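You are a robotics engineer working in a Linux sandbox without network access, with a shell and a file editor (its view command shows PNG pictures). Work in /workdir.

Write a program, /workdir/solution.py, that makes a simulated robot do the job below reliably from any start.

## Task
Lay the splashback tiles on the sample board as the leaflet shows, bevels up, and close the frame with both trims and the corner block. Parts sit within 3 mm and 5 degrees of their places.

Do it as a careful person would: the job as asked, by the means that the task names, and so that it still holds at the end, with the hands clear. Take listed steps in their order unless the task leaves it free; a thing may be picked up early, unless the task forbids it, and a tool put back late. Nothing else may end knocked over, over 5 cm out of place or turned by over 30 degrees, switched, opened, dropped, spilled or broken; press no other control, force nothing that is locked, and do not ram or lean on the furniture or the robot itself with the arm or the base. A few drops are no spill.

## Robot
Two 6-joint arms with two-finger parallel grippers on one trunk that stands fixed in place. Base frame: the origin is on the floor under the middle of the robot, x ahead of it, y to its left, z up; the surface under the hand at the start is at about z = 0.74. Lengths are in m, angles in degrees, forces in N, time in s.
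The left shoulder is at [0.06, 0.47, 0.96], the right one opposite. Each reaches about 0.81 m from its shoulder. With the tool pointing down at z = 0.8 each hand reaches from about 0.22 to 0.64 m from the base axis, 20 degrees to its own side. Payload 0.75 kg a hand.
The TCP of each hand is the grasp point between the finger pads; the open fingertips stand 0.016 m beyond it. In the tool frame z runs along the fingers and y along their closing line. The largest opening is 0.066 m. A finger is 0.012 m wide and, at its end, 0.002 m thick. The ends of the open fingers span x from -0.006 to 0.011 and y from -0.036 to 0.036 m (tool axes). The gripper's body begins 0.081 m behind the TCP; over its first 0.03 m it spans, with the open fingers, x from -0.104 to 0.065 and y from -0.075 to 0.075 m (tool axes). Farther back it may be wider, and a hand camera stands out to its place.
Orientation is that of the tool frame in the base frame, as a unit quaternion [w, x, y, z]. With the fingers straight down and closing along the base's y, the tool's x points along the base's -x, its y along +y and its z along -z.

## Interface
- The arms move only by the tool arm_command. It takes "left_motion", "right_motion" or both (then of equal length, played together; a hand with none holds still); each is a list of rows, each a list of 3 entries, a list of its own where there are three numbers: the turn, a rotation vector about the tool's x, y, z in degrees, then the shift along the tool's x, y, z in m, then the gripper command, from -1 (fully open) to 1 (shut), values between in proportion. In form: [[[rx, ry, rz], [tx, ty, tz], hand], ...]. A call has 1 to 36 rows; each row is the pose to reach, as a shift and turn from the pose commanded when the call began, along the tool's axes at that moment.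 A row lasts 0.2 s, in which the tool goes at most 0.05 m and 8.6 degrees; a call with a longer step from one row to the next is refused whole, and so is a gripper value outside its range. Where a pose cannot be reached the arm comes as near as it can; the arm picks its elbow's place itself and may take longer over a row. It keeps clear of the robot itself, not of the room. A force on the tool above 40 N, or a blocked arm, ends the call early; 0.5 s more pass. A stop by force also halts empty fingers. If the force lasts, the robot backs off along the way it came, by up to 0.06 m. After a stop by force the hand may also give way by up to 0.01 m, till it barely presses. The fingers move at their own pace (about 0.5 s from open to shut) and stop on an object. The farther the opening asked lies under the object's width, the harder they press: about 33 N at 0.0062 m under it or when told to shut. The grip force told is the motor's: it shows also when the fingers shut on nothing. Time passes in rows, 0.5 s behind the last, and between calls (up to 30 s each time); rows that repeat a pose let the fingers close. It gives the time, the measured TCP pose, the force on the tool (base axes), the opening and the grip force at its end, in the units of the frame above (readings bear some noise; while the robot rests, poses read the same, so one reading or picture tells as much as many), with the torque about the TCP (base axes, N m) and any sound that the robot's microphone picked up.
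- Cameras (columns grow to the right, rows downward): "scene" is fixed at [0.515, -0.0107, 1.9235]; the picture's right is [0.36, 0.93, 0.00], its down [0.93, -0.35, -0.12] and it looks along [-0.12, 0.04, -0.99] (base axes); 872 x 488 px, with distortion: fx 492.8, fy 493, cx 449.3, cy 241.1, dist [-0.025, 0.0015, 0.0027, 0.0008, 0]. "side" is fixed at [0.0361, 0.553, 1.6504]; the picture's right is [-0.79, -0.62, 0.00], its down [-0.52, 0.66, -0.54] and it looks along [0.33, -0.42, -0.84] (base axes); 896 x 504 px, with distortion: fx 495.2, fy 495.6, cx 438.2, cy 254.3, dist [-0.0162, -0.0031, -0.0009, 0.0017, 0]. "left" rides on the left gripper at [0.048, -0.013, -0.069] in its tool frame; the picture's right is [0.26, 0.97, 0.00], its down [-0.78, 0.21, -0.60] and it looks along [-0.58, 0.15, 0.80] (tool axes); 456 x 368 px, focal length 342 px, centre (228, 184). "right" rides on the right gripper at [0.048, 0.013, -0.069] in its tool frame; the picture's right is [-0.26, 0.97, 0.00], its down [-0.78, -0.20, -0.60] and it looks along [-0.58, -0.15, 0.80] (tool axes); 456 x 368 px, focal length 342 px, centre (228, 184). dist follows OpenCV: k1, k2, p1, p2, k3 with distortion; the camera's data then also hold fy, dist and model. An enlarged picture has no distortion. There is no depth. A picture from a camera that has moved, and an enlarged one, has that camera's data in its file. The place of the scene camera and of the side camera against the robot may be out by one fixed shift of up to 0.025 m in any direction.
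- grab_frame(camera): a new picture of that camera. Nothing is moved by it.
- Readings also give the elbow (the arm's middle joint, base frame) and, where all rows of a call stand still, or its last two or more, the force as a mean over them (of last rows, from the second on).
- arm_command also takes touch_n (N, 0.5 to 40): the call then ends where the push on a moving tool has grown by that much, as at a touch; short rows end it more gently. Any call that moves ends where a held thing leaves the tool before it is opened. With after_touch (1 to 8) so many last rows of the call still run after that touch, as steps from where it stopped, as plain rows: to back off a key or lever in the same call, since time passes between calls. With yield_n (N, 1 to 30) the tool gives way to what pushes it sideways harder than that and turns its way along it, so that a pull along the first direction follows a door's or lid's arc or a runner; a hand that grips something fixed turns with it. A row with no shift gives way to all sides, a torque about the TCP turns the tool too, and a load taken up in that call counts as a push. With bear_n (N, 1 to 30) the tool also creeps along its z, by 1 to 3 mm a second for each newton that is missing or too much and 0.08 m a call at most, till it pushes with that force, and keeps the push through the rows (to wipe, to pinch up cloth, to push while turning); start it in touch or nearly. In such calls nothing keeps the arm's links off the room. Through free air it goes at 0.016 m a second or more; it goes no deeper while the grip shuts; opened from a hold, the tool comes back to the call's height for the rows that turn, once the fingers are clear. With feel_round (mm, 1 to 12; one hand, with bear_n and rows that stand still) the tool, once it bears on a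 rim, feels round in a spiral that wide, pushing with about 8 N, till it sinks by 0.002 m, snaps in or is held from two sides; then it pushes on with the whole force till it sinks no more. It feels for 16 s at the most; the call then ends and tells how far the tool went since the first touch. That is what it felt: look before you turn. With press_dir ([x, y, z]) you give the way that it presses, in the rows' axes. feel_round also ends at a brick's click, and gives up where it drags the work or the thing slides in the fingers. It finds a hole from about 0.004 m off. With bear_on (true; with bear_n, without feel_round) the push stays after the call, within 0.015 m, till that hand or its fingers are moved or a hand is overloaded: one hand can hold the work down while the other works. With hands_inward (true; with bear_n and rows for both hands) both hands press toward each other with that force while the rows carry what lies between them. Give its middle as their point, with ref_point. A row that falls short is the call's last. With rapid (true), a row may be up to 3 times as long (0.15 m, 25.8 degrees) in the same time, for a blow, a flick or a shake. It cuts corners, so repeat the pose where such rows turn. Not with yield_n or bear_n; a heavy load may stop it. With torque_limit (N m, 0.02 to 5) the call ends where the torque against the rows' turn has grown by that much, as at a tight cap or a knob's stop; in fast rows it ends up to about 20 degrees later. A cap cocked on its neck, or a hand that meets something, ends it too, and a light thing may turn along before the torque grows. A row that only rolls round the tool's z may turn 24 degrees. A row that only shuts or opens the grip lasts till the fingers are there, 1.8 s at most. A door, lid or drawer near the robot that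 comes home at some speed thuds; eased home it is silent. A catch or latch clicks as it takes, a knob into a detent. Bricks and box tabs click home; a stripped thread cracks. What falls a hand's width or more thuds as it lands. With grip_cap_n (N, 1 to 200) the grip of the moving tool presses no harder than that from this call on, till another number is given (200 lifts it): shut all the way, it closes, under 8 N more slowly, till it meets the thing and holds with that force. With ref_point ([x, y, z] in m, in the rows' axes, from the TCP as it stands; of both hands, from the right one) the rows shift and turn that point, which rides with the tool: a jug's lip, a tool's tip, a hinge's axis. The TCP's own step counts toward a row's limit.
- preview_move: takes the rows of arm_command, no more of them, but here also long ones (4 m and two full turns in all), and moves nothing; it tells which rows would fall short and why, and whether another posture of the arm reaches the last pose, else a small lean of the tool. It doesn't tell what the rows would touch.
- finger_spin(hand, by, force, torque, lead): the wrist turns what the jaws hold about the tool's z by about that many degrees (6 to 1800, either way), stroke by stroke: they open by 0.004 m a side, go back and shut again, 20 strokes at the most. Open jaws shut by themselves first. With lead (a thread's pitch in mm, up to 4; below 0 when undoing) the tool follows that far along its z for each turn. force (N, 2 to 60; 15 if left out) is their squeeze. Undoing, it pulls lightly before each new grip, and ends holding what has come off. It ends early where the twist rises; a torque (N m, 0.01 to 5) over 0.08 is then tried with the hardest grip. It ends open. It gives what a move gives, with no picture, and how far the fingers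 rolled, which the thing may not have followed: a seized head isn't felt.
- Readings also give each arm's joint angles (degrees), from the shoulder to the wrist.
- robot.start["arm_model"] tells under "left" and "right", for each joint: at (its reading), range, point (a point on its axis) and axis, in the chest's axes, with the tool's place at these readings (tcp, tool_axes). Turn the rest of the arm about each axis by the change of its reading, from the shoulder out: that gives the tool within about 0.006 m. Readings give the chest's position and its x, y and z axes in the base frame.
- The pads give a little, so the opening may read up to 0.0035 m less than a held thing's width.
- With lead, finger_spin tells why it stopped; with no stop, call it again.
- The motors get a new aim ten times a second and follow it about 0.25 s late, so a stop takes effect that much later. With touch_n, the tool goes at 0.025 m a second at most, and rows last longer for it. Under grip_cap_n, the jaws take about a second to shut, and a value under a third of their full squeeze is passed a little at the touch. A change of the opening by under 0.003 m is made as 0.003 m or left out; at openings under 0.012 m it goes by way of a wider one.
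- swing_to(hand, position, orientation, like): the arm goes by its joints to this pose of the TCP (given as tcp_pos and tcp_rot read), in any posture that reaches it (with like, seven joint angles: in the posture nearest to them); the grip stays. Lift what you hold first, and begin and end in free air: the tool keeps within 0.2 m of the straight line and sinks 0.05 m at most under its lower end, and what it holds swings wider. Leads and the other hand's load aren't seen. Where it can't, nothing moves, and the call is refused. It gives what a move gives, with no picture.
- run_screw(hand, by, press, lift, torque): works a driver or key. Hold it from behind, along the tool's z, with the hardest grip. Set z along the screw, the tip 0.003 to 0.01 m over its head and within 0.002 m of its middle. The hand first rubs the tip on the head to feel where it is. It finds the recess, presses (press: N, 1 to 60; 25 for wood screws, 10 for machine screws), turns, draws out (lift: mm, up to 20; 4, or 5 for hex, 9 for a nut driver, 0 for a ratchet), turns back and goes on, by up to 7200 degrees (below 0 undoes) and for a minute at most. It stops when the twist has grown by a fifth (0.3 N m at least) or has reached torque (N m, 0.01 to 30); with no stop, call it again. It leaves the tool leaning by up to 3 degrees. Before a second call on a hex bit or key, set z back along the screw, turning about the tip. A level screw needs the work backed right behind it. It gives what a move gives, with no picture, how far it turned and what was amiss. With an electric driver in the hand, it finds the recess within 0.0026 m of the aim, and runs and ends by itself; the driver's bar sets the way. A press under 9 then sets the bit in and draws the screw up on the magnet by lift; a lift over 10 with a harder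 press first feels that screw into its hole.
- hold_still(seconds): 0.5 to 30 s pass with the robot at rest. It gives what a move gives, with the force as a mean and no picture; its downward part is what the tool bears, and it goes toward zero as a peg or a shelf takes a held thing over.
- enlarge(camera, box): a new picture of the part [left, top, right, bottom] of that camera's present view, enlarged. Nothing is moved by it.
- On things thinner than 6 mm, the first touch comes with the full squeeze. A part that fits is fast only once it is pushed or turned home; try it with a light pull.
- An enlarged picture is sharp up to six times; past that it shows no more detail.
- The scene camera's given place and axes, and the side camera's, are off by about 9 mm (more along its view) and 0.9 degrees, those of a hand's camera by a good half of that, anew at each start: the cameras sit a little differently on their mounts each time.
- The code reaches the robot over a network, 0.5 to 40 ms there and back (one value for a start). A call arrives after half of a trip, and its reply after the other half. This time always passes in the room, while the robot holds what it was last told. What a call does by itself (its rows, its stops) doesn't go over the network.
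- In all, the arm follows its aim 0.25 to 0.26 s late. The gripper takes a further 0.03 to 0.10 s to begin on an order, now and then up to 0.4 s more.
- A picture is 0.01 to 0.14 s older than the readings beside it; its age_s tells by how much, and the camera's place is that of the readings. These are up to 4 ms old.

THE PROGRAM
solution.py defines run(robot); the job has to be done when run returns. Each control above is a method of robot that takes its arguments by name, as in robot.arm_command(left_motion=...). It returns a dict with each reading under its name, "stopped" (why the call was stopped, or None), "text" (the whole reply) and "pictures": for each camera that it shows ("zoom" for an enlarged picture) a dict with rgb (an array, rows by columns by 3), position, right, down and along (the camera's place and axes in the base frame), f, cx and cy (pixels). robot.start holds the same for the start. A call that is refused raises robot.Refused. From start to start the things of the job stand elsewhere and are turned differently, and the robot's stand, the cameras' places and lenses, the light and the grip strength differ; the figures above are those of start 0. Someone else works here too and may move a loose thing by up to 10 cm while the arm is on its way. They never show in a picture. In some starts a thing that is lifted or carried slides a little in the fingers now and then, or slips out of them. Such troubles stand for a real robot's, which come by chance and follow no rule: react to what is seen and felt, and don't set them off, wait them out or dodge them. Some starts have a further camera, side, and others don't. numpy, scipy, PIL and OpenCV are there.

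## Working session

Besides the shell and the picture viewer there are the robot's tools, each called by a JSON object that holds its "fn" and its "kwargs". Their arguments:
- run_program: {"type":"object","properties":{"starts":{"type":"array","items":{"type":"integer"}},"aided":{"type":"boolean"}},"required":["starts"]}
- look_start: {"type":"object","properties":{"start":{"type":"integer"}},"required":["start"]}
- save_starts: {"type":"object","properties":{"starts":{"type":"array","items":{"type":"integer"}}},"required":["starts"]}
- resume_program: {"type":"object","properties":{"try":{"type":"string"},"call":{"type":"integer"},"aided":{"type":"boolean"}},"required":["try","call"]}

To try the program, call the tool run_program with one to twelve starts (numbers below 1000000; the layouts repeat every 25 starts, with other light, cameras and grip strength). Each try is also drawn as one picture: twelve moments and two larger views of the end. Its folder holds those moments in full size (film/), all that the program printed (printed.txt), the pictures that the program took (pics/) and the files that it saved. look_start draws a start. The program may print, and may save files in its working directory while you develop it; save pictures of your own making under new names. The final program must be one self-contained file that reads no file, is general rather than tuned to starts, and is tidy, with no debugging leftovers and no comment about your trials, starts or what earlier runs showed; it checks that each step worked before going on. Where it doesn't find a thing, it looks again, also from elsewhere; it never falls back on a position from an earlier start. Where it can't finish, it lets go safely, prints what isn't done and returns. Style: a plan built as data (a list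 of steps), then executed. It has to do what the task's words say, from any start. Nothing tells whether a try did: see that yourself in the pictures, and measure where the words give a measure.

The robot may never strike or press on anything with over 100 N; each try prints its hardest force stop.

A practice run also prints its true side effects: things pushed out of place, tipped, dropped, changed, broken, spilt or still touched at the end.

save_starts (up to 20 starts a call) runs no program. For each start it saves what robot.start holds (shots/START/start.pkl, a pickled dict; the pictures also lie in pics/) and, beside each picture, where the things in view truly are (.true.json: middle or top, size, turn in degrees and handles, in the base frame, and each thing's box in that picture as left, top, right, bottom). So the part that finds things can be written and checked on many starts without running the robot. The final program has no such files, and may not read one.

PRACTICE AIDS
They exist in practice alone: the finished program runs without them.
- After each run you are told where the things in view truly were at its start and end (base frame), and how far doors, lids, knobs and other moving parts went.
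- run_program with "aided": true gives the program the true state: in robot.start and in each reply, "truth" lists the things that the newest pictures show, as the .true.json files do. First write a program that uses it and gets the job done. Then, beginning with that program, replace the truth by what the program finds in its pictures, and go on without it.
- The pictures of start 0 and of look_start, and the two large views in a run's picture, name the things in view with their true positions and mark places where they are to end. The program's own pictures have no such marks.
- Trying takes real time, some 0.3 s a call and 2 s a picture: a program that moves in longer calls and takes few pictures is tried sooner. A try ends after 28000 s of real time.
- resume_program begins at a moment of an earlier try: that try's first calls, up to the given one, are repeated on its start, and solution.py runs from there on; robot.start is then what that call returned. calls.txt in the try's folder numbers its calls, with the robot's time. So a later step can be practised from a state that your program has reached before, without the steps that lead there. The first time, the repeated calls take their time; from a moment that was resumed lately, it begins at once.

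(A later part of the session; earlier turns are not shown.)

```bash
cd /workdir && cat src/i_hands.py
```

```text
# ---------------------------------------------------------------- what the hands do

NEARBY = spread(0.8, 0.01, 0.01, 0.8)
HELD = np.array([6 * MM, 0.3 * MM, 3 * MM, 0.3 * DEG, 4 * DEG, 0.15 * DEG])
# Spin against the arm's heading, and tilt, of the views by which an arm learns its errors.
CALIBRATION = np.array([(0, 10), (70, 6), (140, -22), (-30, 25), (-85, 12)]) * DEG
PRESS_FORCE, PUSH_FORCE, FLOOR_FRICTION, TIP_STIFFNESS = 10.0, 30.0, 0.5, 2.0 / MM
HOVER, PIN_ENTRY, PIN_ENTERED, PIN_APPROACH = 15.5 * MM, 12.8 * MM, 10.3 * MM, 6.5 * MM
# How far below its release a load is sent on its pins, with the force along it and the turn that rock it there.
ROCKING = np.array([(0, 3, 0), (1.5, 0, 1.5), (3, 4, 0), (4, 0, 2)]) * (MM, 1, DEG)
PIN_SEARCH = np.array([(0, 0), (0, 0), (0.7, 0), (-0.7, 0), (0, 0.9), (0, -0.9), (1.4, 0), (-1.4, 0),
                       (0.6, 0.6), (-0.6, -0.6), (0.6, -0.6), (-0.6, 0.6)]) * MM


def park_joints(side):
    sign = np.sign(SHOULDERS[side][1])
    return joints_for(side, frame(rot_z(-sign * 90 * DEG) @ DOWN, (0.08, 0.2 * sign, 1.02)))


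def level_miss(pose, goal, points):
    """How far, seen from above, these points lie from where the goal would have them."""
    return (apply(pose, points) - apply(goal, points))[:, :2].ravel()


class Hands:
    """Moves one arm at a time while the other waits out of the scene camera's view."""

    def __init__(self, robot, room):
        self.robot, self.room = robot, room
        self.arms = [Arm(robot, side) for side in SHOULDERS]
        self.planner = Planner(room, self.arms)
        self.gone = []

    def outline(self, arm, opening=None):
        """Points of the hand and its load, in the tool frame."""
        points = hand_points(arm.width if opening is None else opening)
        return points if arm.load is None else np.vstack([points, apply(inverse(arm.grip), arm.load.shape.corners)])

    def hoisted(self, pose, points):
        return shifted(pose, UP * max(self.room.ceiling - apply(pose, points)[:, 2].min(), 0))

    def travel(self, arm, pose, opening=None):
        """Rises clear of all things and goes to the pose, or to above it where it lies lower."""
        for other in self.arms:
            if other is not arm:
                self.park(other)
        arm.busy, points = True, np.vstack([self.outline(arm), self.outline(arm, opening)])
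        start = self.hoisted(arm.tool, points)
        rise = arm.line(arm.tool, start, 0.08) if start[2, 3] > arm.tool[2, 3] + 6 * MM else []
        if rise and opening not in (None, arm.opening):
            arm.follow(rise)
            rise = []
        goal = arm.joints_at(self.hoisted(pose, points))
        arm.follow(rise + self.planner.route(arm, arm.joints_at(start), goal, points), opening)
        if arm.load:
            arm.load.pose = arm.tool @ inverse(arm.grip)
        if np.abs((arm.q - np.clip(goal, JOINT_LOW, JOINT_HIGH)) * JOINT_LEVER).max() > 0.03:
            raise Trouble(f"the {arm.side} arm does not get where it is sent")

    def withdraw(self, arm):
        """Rises clear of all things, and makes sure of the commanded pose."""
        points = self.outline(arm)
        arm.glide(self.hoisted(arm.tool, points))
        arm.swing(arm.aim)

    def park(self, arm):
        if arm.busy:
            if arm.calibrated:
                self.put_aside(arm)
                self.travel(arm, arm.tool_at(park_joints(arm.side)), OPEN)
            arm.swing(park_joints(arm.side))
            arm.busy = False

    def picture(self, arm):
        return View(self.robot.grab_frame(camera=arm.side)["pictures"][arm.side])

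    def glance(self, arm):
        """A view past the fingers, and where the camera is expected to be for it."""
        view = self.picture(arm)
        hide_fingers(view, arm.mount, arm.width)
        view.screens = [Thing("leaflet", self.room.leaflet @ frame(rot_x(90 * DEG)))]
        return view, arm.expected_camera(view)

    def look(self, arm, part=None, guesses=(), rough=False):
        """Corrects the arm's errors, notes what has gone, and finds the part from the best (pose, doubt) guess."""
        view, expected = self.glance(arm)
        camera, covariance, _ = expected
        start = align_roughly(view, camera, self.room.things) if rough else camera
        results, carried = [], part is not None and part is arm.load
        for pose, doubt in guesses or [(None, None)]:
            known = [thing for thing in self.room.things if thing is not part]
            others = [replace(thing) for thing in known]
            twins = [replace(part, pose=pose)] if part else []
            doubts = {**dict.fromkeys(others[1:], NEARBY), **dict.fromkeys(twins, doubt)}
            found = fit([view], camera, covariance, others + twins, doubts,
                        (20, 12, 8, 4, 2, 2) if rough else (14, 8, 4, 2, 2), start, carried)
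            self.gone = [thing for thing, copy in zip(known + [part], others + twins) if found.refutes(copy)]
            present = others[:1] + [thing for thing in others[1:] if not found.refutes(thing)]
            surprise = difference(found.camera, camera)
            plausible = surprise @ np.linalg.solve(covariance, surprise) < 20
            if plausible and found.share(*present, *twins) > 0.6 and all(
                    found.confirms(twin, 6 if carried else 10)
                    and twin.place[2] > self.room.support(twin.place) - 1.5 * MM for twin in twins):
                merit = sum(found.matched[twin].sum() for twin in twins) * (0.85 if doubt is ASKEW else 1)
                results.append((merit * (0.7 if carried and results else 1), found, twins))
                if found.share(*twins) > 0.85:
                    break
        if not results:
            return False
        _, found, twins = max(results, key=lambda result: result[0])
        arm.learn(expected, found)
        if part:
            part.pose = arm.tool @ arm.mount @ inverse(found.camera) @ twins[0].pose if carried else twins[0].pose
        return True

    def inspect(self, arm, part, rotation):
        """Finds a part from close by: lying flat if the picture allows it, else askew."""
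        lookout = self.planner.lookout(arm, rotation, part.place)
        if lookout is None:
            raise Trouble(f"there is no place from which to look at the {part.kind}")
        self.travel(arm, lookout, OPEN)
        guesses = [(pose, LYING) for pose in near_misses(self.room.levelled(part.pose), part.shape)]
        guesses.insert(len(guesses) if self.room.rests(part) else 0, (part.pose, ASKEW))
        if not self.look(arm, part, guesses):
            self.room.forget(part)
            raise Trouble(f"the {part.kind} is not where it should be")

    def scout(self):
        """Goes over the table with the hands' cameras, for parts that the scene camera has not found."""
        for y, x in itertools.product(np.arange(-0.6, 0.61, 0.2), (0.3, 0.48, 0.66)):
            sight = np.array([x, y, TABLE_Z])
            arm = min(self.arms, key=lambda arm: np.linalg.norm(sight - SHOULDERS[arm.side]))
            pose = self.planner.lookout(arm, rot_z(arm.bearing(sight)) @ DOWN, sight, 0.17)
            if pose is not None and self.room.missing(*STOCK):
                self.travel(arm, pose, OPEN)
                self.look(arm)
                view, (camera, *_) = self.glance(arm)
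                self.room.mask(view, camera)
                self.room.search([view], camera, strict=True)

    def calibrate(self, arm):
        """Finds the camera's place on the hand, then the arm's errors from views that agree with each other."""
        shoulder, board = SHOULDERS[arm.side], self.room.board.pose
        corner = apply(board, np.clip(apply(inverse(board), shoulder), (-0.17, -0.27, 0), (-0.03, -0.03, 0)))
        sights = sorted((p.place for p in self.room.parts), key=lambda p: np.linalg.norm(p - (corner + shoulder) / 2))
        fitting, agreed = 0, []
        for (spin, tilt), sight in zip(itertools.cycle(CALIBRATION), [corner] * 2 + sights[:2] + [corner] + sights):
            if agreed.count(False) == 2 or not any(agreed):
                arm.doubt, agreed = np.diag(ERROR_SPREAD ** 2), []
            rotation = rot_z(arm.bearing(sight) + spin) @ rot_y(-tilt) @ DOWN
            lookout = self.planner.lookout(arm, rotation, sight, 0.12 if agreed else 0.2)
            if lookout is None:
                continue
            self.travel(arm, lookout, OPEN)
            if fitting < 0.7:
                shots = []
                for opening in (OPEN / 2, OPEN):
                    arm.set_fingers(opening)
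                    shots.append((self.picture(arm), arm.width))
                arm.mount, fitting = fit_mount(shots, camera_mount(arm.side))
            agreed.append(fitting >= 0.7 and self.look(arm, rough=True))
            if sum(agreed) == len(CALIBRATION):
                arm.calibrated = True
                return
        raise Trouble(f"the {arm.side} arm cannot be calibrated")

    def check_load(self, arm):
        if not -5 * MM < arm.width - arm.load.shape.size[1] < 2 * MM:
            raise Trouble(f"the {arm.load.kind} is not held")

    def check_presence(self, part):
        if part in self.gone:
            self.room.forget(part)
            raise Trouble(f"the {part.kind} has gone from under the hand")

    def take(self, arm, part, grip):
        width = part.shape.size[1]
        self.travel(arm, part.pose @ grip, width + GRASP_ROOM)
        self.look(arm, part, [(part.pose, NEARBY)])
        self.check_presence(part)
        tool = part.pose @ grip
        arm.settle(lambda pose: level_miss(pose, tool, [TIP]), 2.5 * MM, 2)
        if arm.descend(tool) > 3 * MM:
            raise Trouble(f"the fingers do not get down round the {part.kind}")
        arm.set_fingers(width - 9 * MM)
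        miss = (part.place - (arm.tool @ inverse(grip))[:3, 3]) @ arm.tool[:3, :3]
        arm.load, arm.grip, arm.source = part, squared(grip @ frame(None, -miss)), part.pose
        self.check_load(arm)

    def look_at_load(self, arm, closely=False):
        """Finds how the load lies in the fingers; only the scene camera tells how far along a trim is held."""
        part, grip = arm.load, squared(arm.grip)
        trim = part.kind.endswith("trim")
        self.check_load(arm)
        slips = [flat(slide * MM, 0, 0) for slide in ((0,) if trim else (0, -6, 6, -12, 12))]
        slips += [frame(rot_y(angle * DEG)) for angle in (-10, 10)]
        doubt = HELD * (1, 1, 1, 1, min(part.shape.size[0] / 0.05, 1), 1)
        if not self.look(arm, part, [(arm.tool @ inverse(grip) @ slip, doubt) for slip in slips]):
            raise Trouble(f"the {part.kind} does not lie well in the fingers")
        if trim:
            part.pose = part.pose @ flat((inverse(part.pose) @ arm.tool - grip)[0] @ np.r_[TIP, 1], 0, 0)
            if closely:
                self.room.refine(part)
        arm.grip = inverse(part.pose) @ arm.tool

    def choose(self, arm, spots):
        """The best of the spots for the load as it is held, and the load's pose there."""
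        _, spot, pose = self.planner.hold(arm, arm.load, arm.grip, spots)
        if spot is None:
            raise Trouble(f"the {arm.load.kind} cannot be set down as it is held")
        return spot, pose

    def lower(self, arm, height):
        """Brings the load straight down until its middle would be at this height, or the fingertips are down."""
        place = (arm.tool @ inverse(arm.grip))[:3, 3]
        leeway = apply(arm.tool, hand_points(arm.width))[:, 2].min() - self.room.support(place) + 1 * MM
        arm.glide(shifted(arm.tool, -UP * min(place[2] - height, leeway)), 0.03, free=False)
        arm.load.pose = arm.tool @ inverse(arm.grip)

    def release(self, arm):
        """Opens the fingers; a toppled part that is let go on its edge falls on to its face as they draw back."""
        part, arm.load = arm.load, None
        arm.set_fingers(part.shape.size[1] + RELEASE_ROOM)
        middle = apply(part.pose, part.shape.solids[0].middle)
        if part.toppled and part.pose[2, 2] < 0.8:
            arm.glide(arm.tool @ flat(0, 0, -25 * MM), 0.03)
            part.toppled = False
        part.pose = flat(*middle[:2], self.room.support(middle), yaw_of(part.pose))

    def set_down(self, arm, pose):
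        """Lowers the load on to a level place; tells whether it has met nothing on the way."""
        corners = arm.load.shape.corners
        arm.glide(shifted(pose, UP * HOVER) @ arm.grip)
        arm.settle(lambda tool: level_miss(tool @ inverse(arm.grip), pose, corners), 1.0 * MM, 5)
        self.lower(arm, pose[2, 3] - 2 * MM)
        return apply(arm.load.pose - pose, corners)[:, 2].max() < 4.5 * MM

    def thread(self, arm, pose, drop):
        """Lowers the load over its pins; tells whether they have entered.

        The shoulder alone brings it to them: its arc is known beforehand, however the joint jerks.
        """
        def arrival(tool):
            q = arm.joints_at(tool)
            return arm.tool_at(q + arm.dip(q, (tool @ inverse(arm.grip) - entry)[2, 3])) @ inverse(arm.grip)

        def height():
            return (arm.tool @ inverse(arm.grip) - pose)[2, 3]

        part, entry = arm.load, shifted(pose, UP * PIN_ENTRY)
        holes, q = [(x, 0, 0) for x in part.shape.holes], arm.joints_at(entry @ arm.grip)
        arm.glide(arm.tool_at(q - arm.dip(q, PIN_APPROACH)))
        self.look_at_load(arm, closely=True)
        arm.settle(lambda tool: level_miss(arrival(tool), entry, holes), 0.7 * MM, 8)
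        q, start = arm.q, height()
        for depth in start - np.array([6, 3]) * MM:
            if height() > PIN_ENTERED:
                arm.follow(np.linspace(arm.q, q + arm.dip(q, depth), 6)[1:], free=False)
        if height() > PIN_ENTERED:
            return False
        for depth, force, spin in ROCKING:
            arm.glide(shifted(pose, UP * (drop - depth)) @ arm.grip, 0.03, free=False)
            if height() < drop + 1.2 * MM:
                break
            arm.rock(pose[:3, 0] * force, spin)
        arm.glide(arm.tool, free=False)
        self.look_at_load(arm)
        misses = np.abs(apply(part.pose, holes) - apply(pose, holes))
        return misses[:, 2].mean() < 6.5 * MM + drop / 2 and (misses < (3.5 * MM, 3.5 * MM, TRIM_HEIGHT)).all()

    def put(self, arm, spots):
        """Brings the load to one of the spots, and lets go only once it is down."""
        part = arm.load
        for offset in PIN_SEARCH if spots[0].drop else PIN_SEARCH[:2]:
            _, pose = self.choose(arm, spots)
            self.travel(arm, pose @ arm.grip)
            self.look_at_load(arm)
            spot, pose = self.choose(arm, spots)
            if np.abs(level_miss(part.pose, pose, [(-0.1, 0, 0), (0.1, 0, 0)])).max() > 0.02:
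                self.travel(arm, pose @ arm.grip)
                self.look_at_load(arm)
            if self.thread(arm, pose @ flat(*offset, 0), spot.drop) if spot.drop else self.set_down(arm, pose):
                return self.release(arm)
        raise Trouble(f"the {part.kind} does not go down")

    def put_aside(self, arm):
        """Sets the load down without a look at it: on a free place, or else where it was taken."""
        part = arm.load
        if part and arm.width < arm.opening + 2 * MM:
            self.room.parts.remove(part)
            arm.load = None
        elif part:
            spots = itertools.islice(self.planner.free_spots(part), 120)
            _, spot, pose = self.planner.hold(arm, part, arm.grip, spots)
            pose = pose if spot else arm.source
            self.travel(arm, pose @ arm.grip)
            self.lower(arm, pose[2, 3])
            self.release(arm)

    def carry(self, plan):
        arm, part, planned = plan.arm, plan.part, plan.pose
        part.pose = planned
        self.inspect(arm, part, (part.pose @ plan.grip)[:3, :3])
        if np.abs(level_miss(part.pose, planned, part.shape.corners)).max() < 4 * MM:
            self.take(arm, part, plan.grip)
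            self.put(arm, plan.spots)

    def poise(self, arm, start):
        """Brings the shut fingertips over the start of a stroke, after a look from there."""
        self.travel(arm, start, OPEN)
        self.look(arm)
        arm.set_fingers(0.0)
        arm.settle(lambda pose: level_miss(pose, start, [TIP]), 2 * MM, 2)

    def push(self, stroke, ahead, expected):
        """Pushes a tile by its side, stopping short at first because the joints move in jerks; it forces nothing."""
        def shortfall(pose):
            return np.maximum((apply(end, [TIP]) - apply(pose, [TIP])) @ ahead, 0)

        arm, tile, start, end = stroke.arm, stroke.part, stroke.start, shifted(stroke.start, stroke.shift)
        self.poise(arm, start)
        self.check_presence(tile)
        if arm.descend(start) > 3.5 * MM:
            raise Trouble(f"the fingers do not get down beside the {tile.kind}")
        arm.glide(shifted(end, -ahead * 0.8 * MM), 0.025, free=False)
        for _ in range(3):
            if np.linalg.norm(arm.force) + TIP_STIFFNESS * shortfall(arm.tool) > PUSH_FORCE:
                arm.troubles.append(arm.aim)
                break
            arm.settle(shortfall, 0.35 * MM, 1)
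        arm.glide(shifted(arm.tool, UP * 0.03 - ahead * 3 * MM), 0.08)
        tile.pose = expected

    def bear_on(self, stroke):
        """Presses the shut fingertips on a part's top and draws them along, if the stroke has a shift."""
        arm, start = stroke.arm, shifted(stroke.start, -UP * 1.5 * MM)
        self.poise(arm, start)
        arm.glide(shifted(start, UP * 4 * MM))
        start = shifted(start, UP * max((arm.tool - start)[2, 3] - 4 * MM, 0) * (arm.force[2] > 11))
        down = -UP * PRESS_FORCE
        along = down + unit(stroke.shift) * PRESS_FORCE * FLOOR_FRICTION
        forces = [*np.linspace(0 * down, down, 6), down, along]
        arm.follow(arm.line(arm.tool, start, 0.02) + [arm.loaded(arm.joints_at(start), force) for force in forces]
                   + [arm.loaded(q, along) for q in arm.line(start, shifted(start, stroke.shift), 0.035)], free=False)
        height = (arm.tool - stroke.start)[2, 3]
        arm.follow([arm.loaded(arm.q, force) for force in (down, down / 2)]
                   + arm.line(arm.tool, shifted(arm.tool, UP * 0.03), 0.05))
        return height
```

```bash
cd /workdir && cat src/j_job.py src/g_arm.py
```

```text
# ---------------------------------------------------------------- the plan

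PITCH = 49.5 * MM
# (cost, height) at which to let go on the pins: low, unless the fingers would meet the tiles.
PIN_DROPS = [(0, 3.5 * MM), (1.3, 5 * MM), (2.6, 6.5 * MM), (4, 8 * MM)]


@dataclass(frozen=True)
class Slot:
    """A part's place in the board's frame."""
    kind: str
    x: float
    y: float
    yaw: float
    where: str

    def __str__(self):
        return f"the {self.kind} {self.where}"


@dataclass(frozen=True)
class Step:
    """An action of the job, with where a tile is aimed and how far sideways it may end, in mm from its slot.

    The aim lies a little toward the fixed trims, which leaves the loose trims room.
    """
    action: str
    slots: tuple = ()
    aim: tuple = (1.2, 0.7)
    leeway: tuple = (-0.4, 2.4)


def tile_row(number, *kinds):
    """The slots of a row, from left to right; rows count from the far trim."""
    slots, left = [], 3 * PITCH - SPAN / 2
    for kind in kinds:
        length = PITCH if kind == "half tile" else 2 * PITCH
        slots.append(Slot(kind, (2.5 - number) * PITCH - DEPTH / 2, left - length / 2, 90 * DEG,
                          f"in row {number}, place {len(slots) + 1}"))
        left -= length
    return tuple(slots)


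ROWS = (tile_row(1, "black tile", "black tile", "black tile"),
        tile_row(2, "half tile", "grey tile", "grey tile", "half tile"),
        tile_row(3, "black tile", "green tile", "black tile"),
        tile_row(4, "half tile", "grey tile", "grey tile", "half tile"))
FRAME = (Slot("corner block", NEAR_LINE, RIGHT_LINE, 0.0, "on the corner pin"),
         Slot("long trim", NEAR_LINE, -SPAN / 2, 90 * DEG, "on the near pins"),
         Slot("short trim", -DEPTH / 2, RIGHT_LINE, 0.0, "on the right pins"))
SLOTS = sum(ROWS, ()) + FRAME

# The pins leave no room to bring the last row's right half tile in last: it goes in early and a
# little aside, and the check of the row pushes it home, short of closing all the joints before it.
PLAN = [Step("prepare"),
        *(step for row in ROWS[:3] for step in (*(Step("lay", (slot,)) for slot in row), Step("check", row))),
        Step("lay", ROWS[3][:1]),
        Step("lay", ROWS[3][3:], aim=(0.8, -4.0), leeway=(-6.0, -3.0)),
        Step("lay", ROWS[3][1:2]),
        Step("lay", ROWS[3][2:3]),
        Step("check", sum(ROWS, ()), aim=(0.8, 0.4)),
        *(Step("pin", (slot,)) for slot in FRAME),
        Step("check", SLOTS, aim=(0.8, 0.4))]


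# ---------------------------------------------------------------- doing it

class Job:
    """Each action works from what the room is known to hold, so it can be begun again after trouble."""

    def __init__(self, robot):
        self.room = Room(robot)
        self.hands = Hands(robot, self.room)
        self.planner = self.hands.planner
        self.mishaps = (Trouble, robot.Refused, ValueError, cv2.error)
        self.begun = set()

    def place(self, slot, offset=(0, 0)):
        return self.room.board.pose @ flat(slot.x + offset[0], slot.y + offset[1], SLAB, slot.yaw)

    def misfit(self, part, pose):
        """How far each corner lies from where this pose would have it, in the board's axes."""
        pose = min((pose @ turned for turned in part.shape.turns), key=lambda p: -p[:3, 0] @ part.pose[:3, 0])
        return (apply(part.pose, part.shape.corners) - apply(pose, part.shape.corners)) @ self.room.board.pose[:3, :3]

    def fills(self, part, slot, tolerance):
        misfit = self.misfit(part, self.place(slot))
        return part.kind == slot.kind and np.linalg.norm(misfit.mean(0)) < tolerance and np.abs(misfit).max() < 7 * MM

    def unfinished(self, slots):
        return [slot for slot in slots if not any(self.fills(part, slot, 3 * MM) for part in self.room.parts)]

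    def survey(self, part=None):
        """Takes the arms out of the way and looks at the whole table, or at a part and, if it is there, the board."""
        for arm in self.hands.arms:
            self.hands.park(arm)
        if part is None:
            return self.room.survey()
        points = apply(part.pose, part.shape.corners)
        if self.room.support(part.place) > TABLE_Z:
            return self.room.survey(np.vstack([points, [self.place(slot)[:3, 3] for slot in SLOTS]]))
        return self.room.survey(np.vstack([points - 0.03, points + 0.03]))

    def settled(self, part, besides=None):
        return any(self.fills(part, slot, 6.5 * MM) for slot in self.begun - {besides})

    def aside(self, part):
        return self.room.rests(part) and self.room.support(part.place) == TABLE_Z

    def candidates(self, slot):
        """The parts that are free to go into the slot; one that lies on the board or on another comes alone."""
        def free():
            return [part for part in self.room.parts if part.kind == slot.kind and not self.settled(part, slot)]

        if self.room.stale or not free():
            self.survey()
            if self.room.missing(*STOCK):
                self.hands.scout()
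        if not free():
            raise Trouble(f"no {slot.kind} is seen")
        goal = self.place(slot)[:3, 3]
        parts = sorted(free(), key=lambda part: (self.aside(part), np.linalg.norm(part.place - goal)))
        return parts if self.aside(parts[0]) else parts[:1]

    def clearing(self, parts, barred=lambda place: False):
        """A carry that takes the first of these parts that can be taken to a free place at its side of the table."""
        for part in parts:
            spots = self.planner.table_spots(part, barred, near=(0.35, np.sign(part.place[1]) * 0.3))
            carry = self.planner.carry([part], spots)
            if carry:
                return carry
        return None

    def fetch(self, parts, spots):
        """Moves one of the parts on its way: carried, or else dragged; or takes away what may be in that way."""
        def in_way(place):
            return abs(place[1]) < 0.15 or np.linalg.norm(place - parts[0].place) < 0.12

        others = sorted((part for part in self.room.parts if part not in parts and not self.settled(part)),
                        key=lambda part: np.linalg.norm(part.place - parts[0].place))
        move = (self.planner.carry(parts, spots)
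                or self.clearing(part for part in others if not self.aside(part))
                or cheapest(filter(None, (self.planner.drag(part, spots) for part in parts)))
                or self.clearing((part for part in others if in_way(part.place)), in_way))
        if move is None:
            raise Trouble(f"no {parts[0].kind} can be reached")
        if isinstance(move, Carry):
            self.hands.carry(move)
        else:
            self.hands.inspect(move.arm, move.part, move.start[:3, :3])
            move = self.planner.drag(move.part, spots) or move
            self.hands.bear_on(move)
            move.part.pose = shifted(move.part.pose, move.shift)
        self.survey(move.part)

    def prepare(self, step):
        self.survey()
        for arm in self.hands.arms[::-1]:
            self.hands.calibrate(arm)

    def lay(self, step):
        """Brings a tile near its slot and pushes it home; tells whether anything had to be moved."""
        (slot,), (right, left) = step.slots, step.leeway
        goal, nudges = self.place(slot, np.multiply(step.aim, MM)), 0
        for moves in range(20):
            tile, *_ = tiles = self.candidates(slot)
            misfit = self.misfit(tile, goal) / MM
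            off, (xs, ys) = np.abs(misfit.mean(0)[:2]), (misfit[:, :2] + step.aim).T
            near = np.abs(misfit).max() < 4.5 and self.room.rests(tile)
            home = xs.min() > -0.4 and right < ys.min() and ys.max() < left
            if near and (home or nudges == 4):
                return moves > 0
            push = self.planner.push(tile, goal, 0.4 * MM * nudges) if off.min() < 15 and off.max() < 115 else None
            if push:
                self.hands.push(*push)
                self.survey(tile)
                nudges += near
            elif near:
                return moves > 0
            else:
                self.fetch(tiles, self.planner.staging(tile, goal))
        raise Trouble(f"{slot} does not go home")

    def press(self, part, along, draw=0.0):
        """Bears on a part near this place along it, and draws it so far that way; tells how high it stays."""
        contacts = [(1 - share, share * along) for share in (0.85, 0.6, 0.3, 0)]
        stroke = self.planner.press(part, contacts, part.pose[:3, 0] * np.sign(along) * draw)
        if stroke is None:
            raise Trouble(f"the {part.kind} cannot be pressed")
        height = self.hands.bear_on(stroke)
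        if height < -4 * MM:
            raise Trouble(f"the {part.kind} is not under the fingers")
        return height

    def pin(self, step):
        """Sets a trim or the block on its pins and presses it down, which tells whether it is seated."""
        slot, = step.slots
        for _ in range(10):
            part, = self.candidates(slot)
            if part.toppled:
                self.fetch([part], self.planner.tipped_spots(part))
                continue
            if np.abs(self.misfit(part, self.place(slot))).max() > 2.5 * MM:
                self.fetch([part], [Spot(cost, self.place(slot), drop) for cost, drop in PIN_DROPS])
                continue
            holes = part.shape.holes
            heights = [self.press(part, hole) for hole in holes]
            if np.ptp(heights) > 3 * MM:
                # One end rests on its neighbour, and drops when it is drawn off that.
                self.press(part, holes[np.argmin(heights)], 4 * MM)
                heights = [self.press(part, hole) for hole in holes]
            if max(heights) < 2.2 * MM:
                return True
            part.pose = shifted(part.pose, UP * max(np.mean(heights), 3 * MM))
        raise Trouble(f"{slot} does not go down")

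    def check(self, step):
        """Looks at the whole table from above, and puts right what is amiss in these slots."""
        for _ in range(3):
            self.survey()
            amiss = [self.lay(Step("lay", (slot,), step.aim)) for slot in step.slots if slot not in FRAME]
            amiss += [self.pin(Step("pin", (slot,))) for slot in self.unfinished(step.slots) if slot in FRAME]
            if not any(amiss):
                break

    def let_go(self):
        """Sets down whatever is still held, and takes the hands away."""
        self.room.stale = True
        for arm in self.hands.arms:
            for _ in range(3):
                try:
                    if arm.busy and arm.calibrated:
                        self.hands.withdraw(arm)
                    self.hands.park(arm)
                except self.mishaps as mishap:
                    print(f"While letting go: {mishap}.")

    def do(self, step):
        """Does a step, beginning it again from a new look after trouble; tells whether that worked."""
        self.begun.update(step.slots)
        for arm in self.hands.arms:
            arm.troubles = []
        for attempt in range(9):
            try:
                if attempt == 4:
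                    self.prepare(step)
                getattr(self, step.action)(step)
                return True
            except self.mishaps as mishap:
                print(f"Trouble: {mishap}.")
                for arm in self.hands.arms:
                    arm.troubles += [arm.aim] * arm.busy
                self.let_go()
        return False


def run(robot):
    job = Job(robot)
    for step in PLAN:
        if not job.do(step) and step.action != "check":
            break
    job.let_go()
    left = job.unfinished(SLOTS) if job.room.board else SLOTS
    print("Not done: " + "; ".join(map(str, left)) + "." if left else "All tiles are laid and the frame is closed.")


# ---------------------------------------------------------------- one arm

OPEN = 66 * MM
JOINT_ZERO = np.array([0, 78.77, 11.23, 0, 0, 0]) * DEG
JOINT_LOW = np.array([-125, -105, 23, -120, 15, -170]) * DEG
JOINT_HIGH = np.array([125, -9.4, 155, 120, 122, 170]) * DEG
JOINT_LEVER = np.array([0.6, 0.55, 0.35, 0.2, 0.2, 0.1])
JOINT_STIFFNESS = np.array([70, 270, 260, 38, 38, 20])
JOINT_SIGN = {"left": np.array([-1, 1, 1, -1, 1, -1]), "right": np.ones(6)}
# What may part the true tool from the read one: joint zeros, the base, the fingers, and a local rest.
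LOCAL_SPREAD = spread(0.7, 0.5, 0.15, 0.15)
ERROR_SPREAD = np.r_[np.array([1.5, 0.8, 0.8, 2.2, 2.2, 2.2]) * DEG, np.array([25, 25, 4]) * MM,
                     0.3 * DEG, 0.3 * DEG, spread(1, 1.5, 0.3, 0.3), LOCAL_SPREAD]


def between(start, end, share):
    return nudged(start, difference(end, start) * share)


class Arm:
    """Keeps track of an arm's command, friction and errors; poses are true ones, in the room."""

    def __init__(self, robot, side):
        self.robot, self.side = robot, side
        self.mount, self.offsets = camera_mount(side), []
        self.errors, self.doubt = np.zeros(len(ERROR_SPREAD)), np.diag(ERROR_SPREAD ** 2)
        self.edges = np.zeros((2, 6))
        self.sense = np.zeros(6)
        self.opening = OPEN
        self.busy, self.calibrated = True, False
        self.load = self.grip = self.source = None
        self.troubles = []
        self.read(robot.start)
        self.aim = self.q - friction_band(self.q)[0]
        self.looked_at = self.q

    def read(self, reply):
        side = self.side
        q = np.radians(reply[f"{side}_joint angles"])[[0, 1, 3, 4, 5, 6]] * JOINT_SIGN[side] - JOINT_ZERO
        miss = reply[f"{side}_tcp_pos"] - forward(side, q)[:3, 3]
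        self.q = q + np.linalg.pinv(rates(lambda v: forward(side, v), q)[:3]) @ miss
        self.width, self.stopped = reply[f"{side}_gripper_width"], reply.get("stopped")
        self.force = reply[f"{side}_contact_force"]

    def tool_at(self, q, errors=None):
        e = self.errors if errors is None else errors
        base = frame(turn([e[9], e[10], 0]), SHOULDERS[self.side] + e[6:9])
        tool = shifted(forward(self.side, q + e[:6]), -SHOULDERS[self.side]) @ nudged(np.eye(4), e[11:17])
        return nudged(base @ tool, e[17:])

    def joints_at(self, pose):
        e = self.errors
        base = frame(turn([e[9], e[10], 0]), SHOULDERS[self.side] + e[6:9])
        tool = inverse(base) @ nudged(pose, -e[17:]) @ inverse(nudged(np.eye(4), e[11:17]))
        return joints_for(self.side, shifted(tool, SHOULDERS[self.side])) - e[:6]

    @property
    def tool(self):
        return self.tool_at(self.q)

    def bearing(self, point):
        x, y, _ = point - SHOULDERS[self.side]
        return np.arctan2(y, x)

    def expected_camera(self, view):
        """The pose of the hand's camera for this view, its covariance, and its rates over the errors.

        The arm creeps on after a reading; the view tells how far, once its usual offset is taken off.
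        """
        read, nominal = forward(self.side, self.q), camera_mount(self.side)
        self.offsets.append(difference(inverse(read) @ view.given, nominal))
        crept = difference(view.given @ inverse(nudged(nominal, np.mean(self.offsets, 0))), read)
        q = self.q + np.linalg.pinv(rates(lambda v: forward(self.side, v), self.q), 0.02) @ crept
        kept = np.r_[np.ones(17), np.full(6, np.exp(-np.linalg.norm(q - self.looked_at) / (40 * DEG)))]
        self.errors, self.looked_at = self.errors * kept, q
        self.doubt = self.doubt * np.outer(kept, kept) + np.diag((1 - kept ** 2) * ERROR_SPREAD ** 2)
        change = rates(lambda e: self.tool_at(q, e) @ self.mount, self.errors)
        covariance = change @ self.doubt @ change.T + np.diag(spread(0.15, 0.15, 0.04, 0.04) ** 2)
        return self.tool_at(q) @ self.mount, covariance, change

    def learn(self, expected, found):
        """Takes in where a fit, begun from expected_camera, has found the camera."""
        camera, covariance, change = expected
        gain = self.doubt @ change.T @ np.linalg.inv(covariance)
        self.errors = self.errors + gain @ difference(found.camera, camera)
        self.doubt = self.doubt - gain @ (covariance - found.covariance) @ gain.T

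    def lag(self, q, sense):
        middle, half = friction_band(q)
        return middle - sense * half + np.where(sense > 0, self.edges[0], self.edges[1]) * np.abs(sense)

    def send(self, aims, opening=None):
        """Plays joint commands as rows, splitting any that is too long."""
        self.opening = self.opening if opening is None else opening
        grip = float(np.clip(1 - 2 * self.opening / OPEN, -1, 1))
        steps = []
        for last, aim in zip([self.aim] + list(aims), aims):
            step = difference(forward(self.side, aim), forward(self.side, last))
            count = int(max(np.linalg.norm(step[:3]) / 0.045, np.linalg.norm(step[3:]) / (7.8 * DEG))) + 1
            steps += [last + (aim - last) * (k + 1) / count for k in range(count)]
        for first in range(0, len(steps), 36):
            origin = inverse(forward(self.side, self.aim))
            moves = [origin @ forward(self.side, aim) for aim in steps[first:first + 36]]
            rows = [[np.degrees(turn_vector(m[:3, :3])).tolist(), m[:3, 3].tolist(), grip] for m in moves]
            self.read(self.robot.arm_command(**{f"{self.side}_motion": rows}))
            self.aim = steps[first:first + 36][-1]
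            if self.stopped:
                self.aim, self.sense = self.q - friction_band(self.q)[0], np.zeros(6)
                raise Trouble(f"the {self.side} arm was stopped: {self.stopped}")

    def set_fingers(self, opening):
        self.send([self.aim] * 2, opening)

    def follow(self, path, opening=None, free=True):
        """Runs along a path of joint angles, with each command set beyond its joint's friction."""
        path, start = np.clip(path, JOINT_LOW - DEG, JOINT_HIGH + 0.6 * DEG), self.q
        idle = np.abs(path - start).max(0) * JOINT_LEVER < 0.25 * MM
        aims, anchor = [], start
        for q in path:
            moved = np.abs(q - anchor) > 0.02 * DEG
            self.sense = np.where(moved, np.sign(q - anchor), self.sense) * ~idle
            anchor = np.where(moved, q, anchor)
            aims.append(q - self.lag(q, self.sense))
        self.send(aims, opening)
        if free:
            moved = (self.q - start) * self.sense > 0.3 * DEG
            surprise = np.clip(self.q - path[-1], -0.6 * DEG, 0.6 * DEG) * moved * 0.3
            self.edges += surprise * np.array([self.sense > 0, self.sense < 0])

    def line(self, start, end, speed):
        """Joint angles along a straight line, easing into its end."""
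        step = difference(end, start)
        length = max(np.linalg.norm(step[:3]), np.linalg.norm(step[3:]) * 0.15)
        shares = 1 - (1 - np.linspace(0, 1, int(length / (speed * 0.2)) + 3)[1:]) ** 1.5
        return [self.joints_at(between(start, end, share)) for share in shares]

    def loaded(self, q, force):
        """Where the soft joints have to be sent for the fingertips to exert this force at q."""
        return q + force @ rates(lambda v: forward(self.side, v) @ frame(None, TIP), q)[:3] / JOINT_STIFFNESS

    def glide(self, pose, speed=0.06, **options):
        self.follow(self.line(self.tool, pose, speed), **options)

    def nudge(self, steps):
        """Adds these joint steps to the present commands, one row for each."""
        aims = [self.aim]
        for step in steps:
            sense = np.where(np.abs(step) * JOINT_LEVER > 0.1 * MM, np.sign(step), self.sense)
            aims.append(aims[-1] + step + (sense - self.sense) * friction_band(self.q)[1] * 0.6)
            self.sense = sense
        self.send(aims[1:])

    def settle(self, miss, tolerance, tries):
        """Shrinks miss(tool pose) without the shoulder and the elbow, whose jerks are too long for that."""
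        for _ in range(tries):
            left = miss(self.tool)
            if np.abs(left).max() < tolerance:
                break
            ease = np.array([0.6 * (np.abs(left).max() > 1.6 * MM), 0, 0, 1, 1, 1])
            rate = np.array([miss(self.tool_at(self.q + step)) - left for step in np.diag(ease) * 1e-4]).T / 1e-4
            self.nudge([-ease * np.linalg.solve(rate.T @ rate + 0.04 ** 2 * np.eye(6), rate.T @ left)])

    def rock(self, force, spin):
        """Exerts this force and turns the hand by this angle, one way and then the other."""
        swing = (self.loaded(self.q, force) - self.q) * (1, 0, 0, 1, 1, 1) + np.eye(6)[5] * spin
        self.nudge(np.outer(np.diff(np.sin(np.linspace(0, 2 * np.pi, 17))), swing))

    def dip(self, q, depth):
        """The joint step by which the shoulder alone lowers the tool by this depth."""
        return np.eye(6)[1] * depth / np.linalg.norm((forward(self.side, q)[:3, 3] - SHOULDERS[self.side])[:2])

    def descend(self, pose):
        """Goes down to the pose; tells by how much the tool stays above it."""
        self.glide(pose)
        for _ in range(2):
            if (self.tool - pose)[2, 3] > 1.2 * MM and self.force[2] < 11:
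                self.nudge([self.dip(self.q, (self.tool - pose)[2, 3] - 0.5 * MM)])
        return (self.tool - pose)[2, 3]

    def swing(self, q):
        """Goes by the robot's own planning, after which the commanded pose is known exactly."""
        pose = forward(self.side, q)
        x, y, z, w = Rotation.from_matrix(pose[:3, :3]).as_quat()
        self.read(self.robot.swing_to(hand=self.side, position=pose[:3, 3].tolist(), orientation=[w, x, y, z]))
        self.aim, self.sense = q, np.zeros(6)
```

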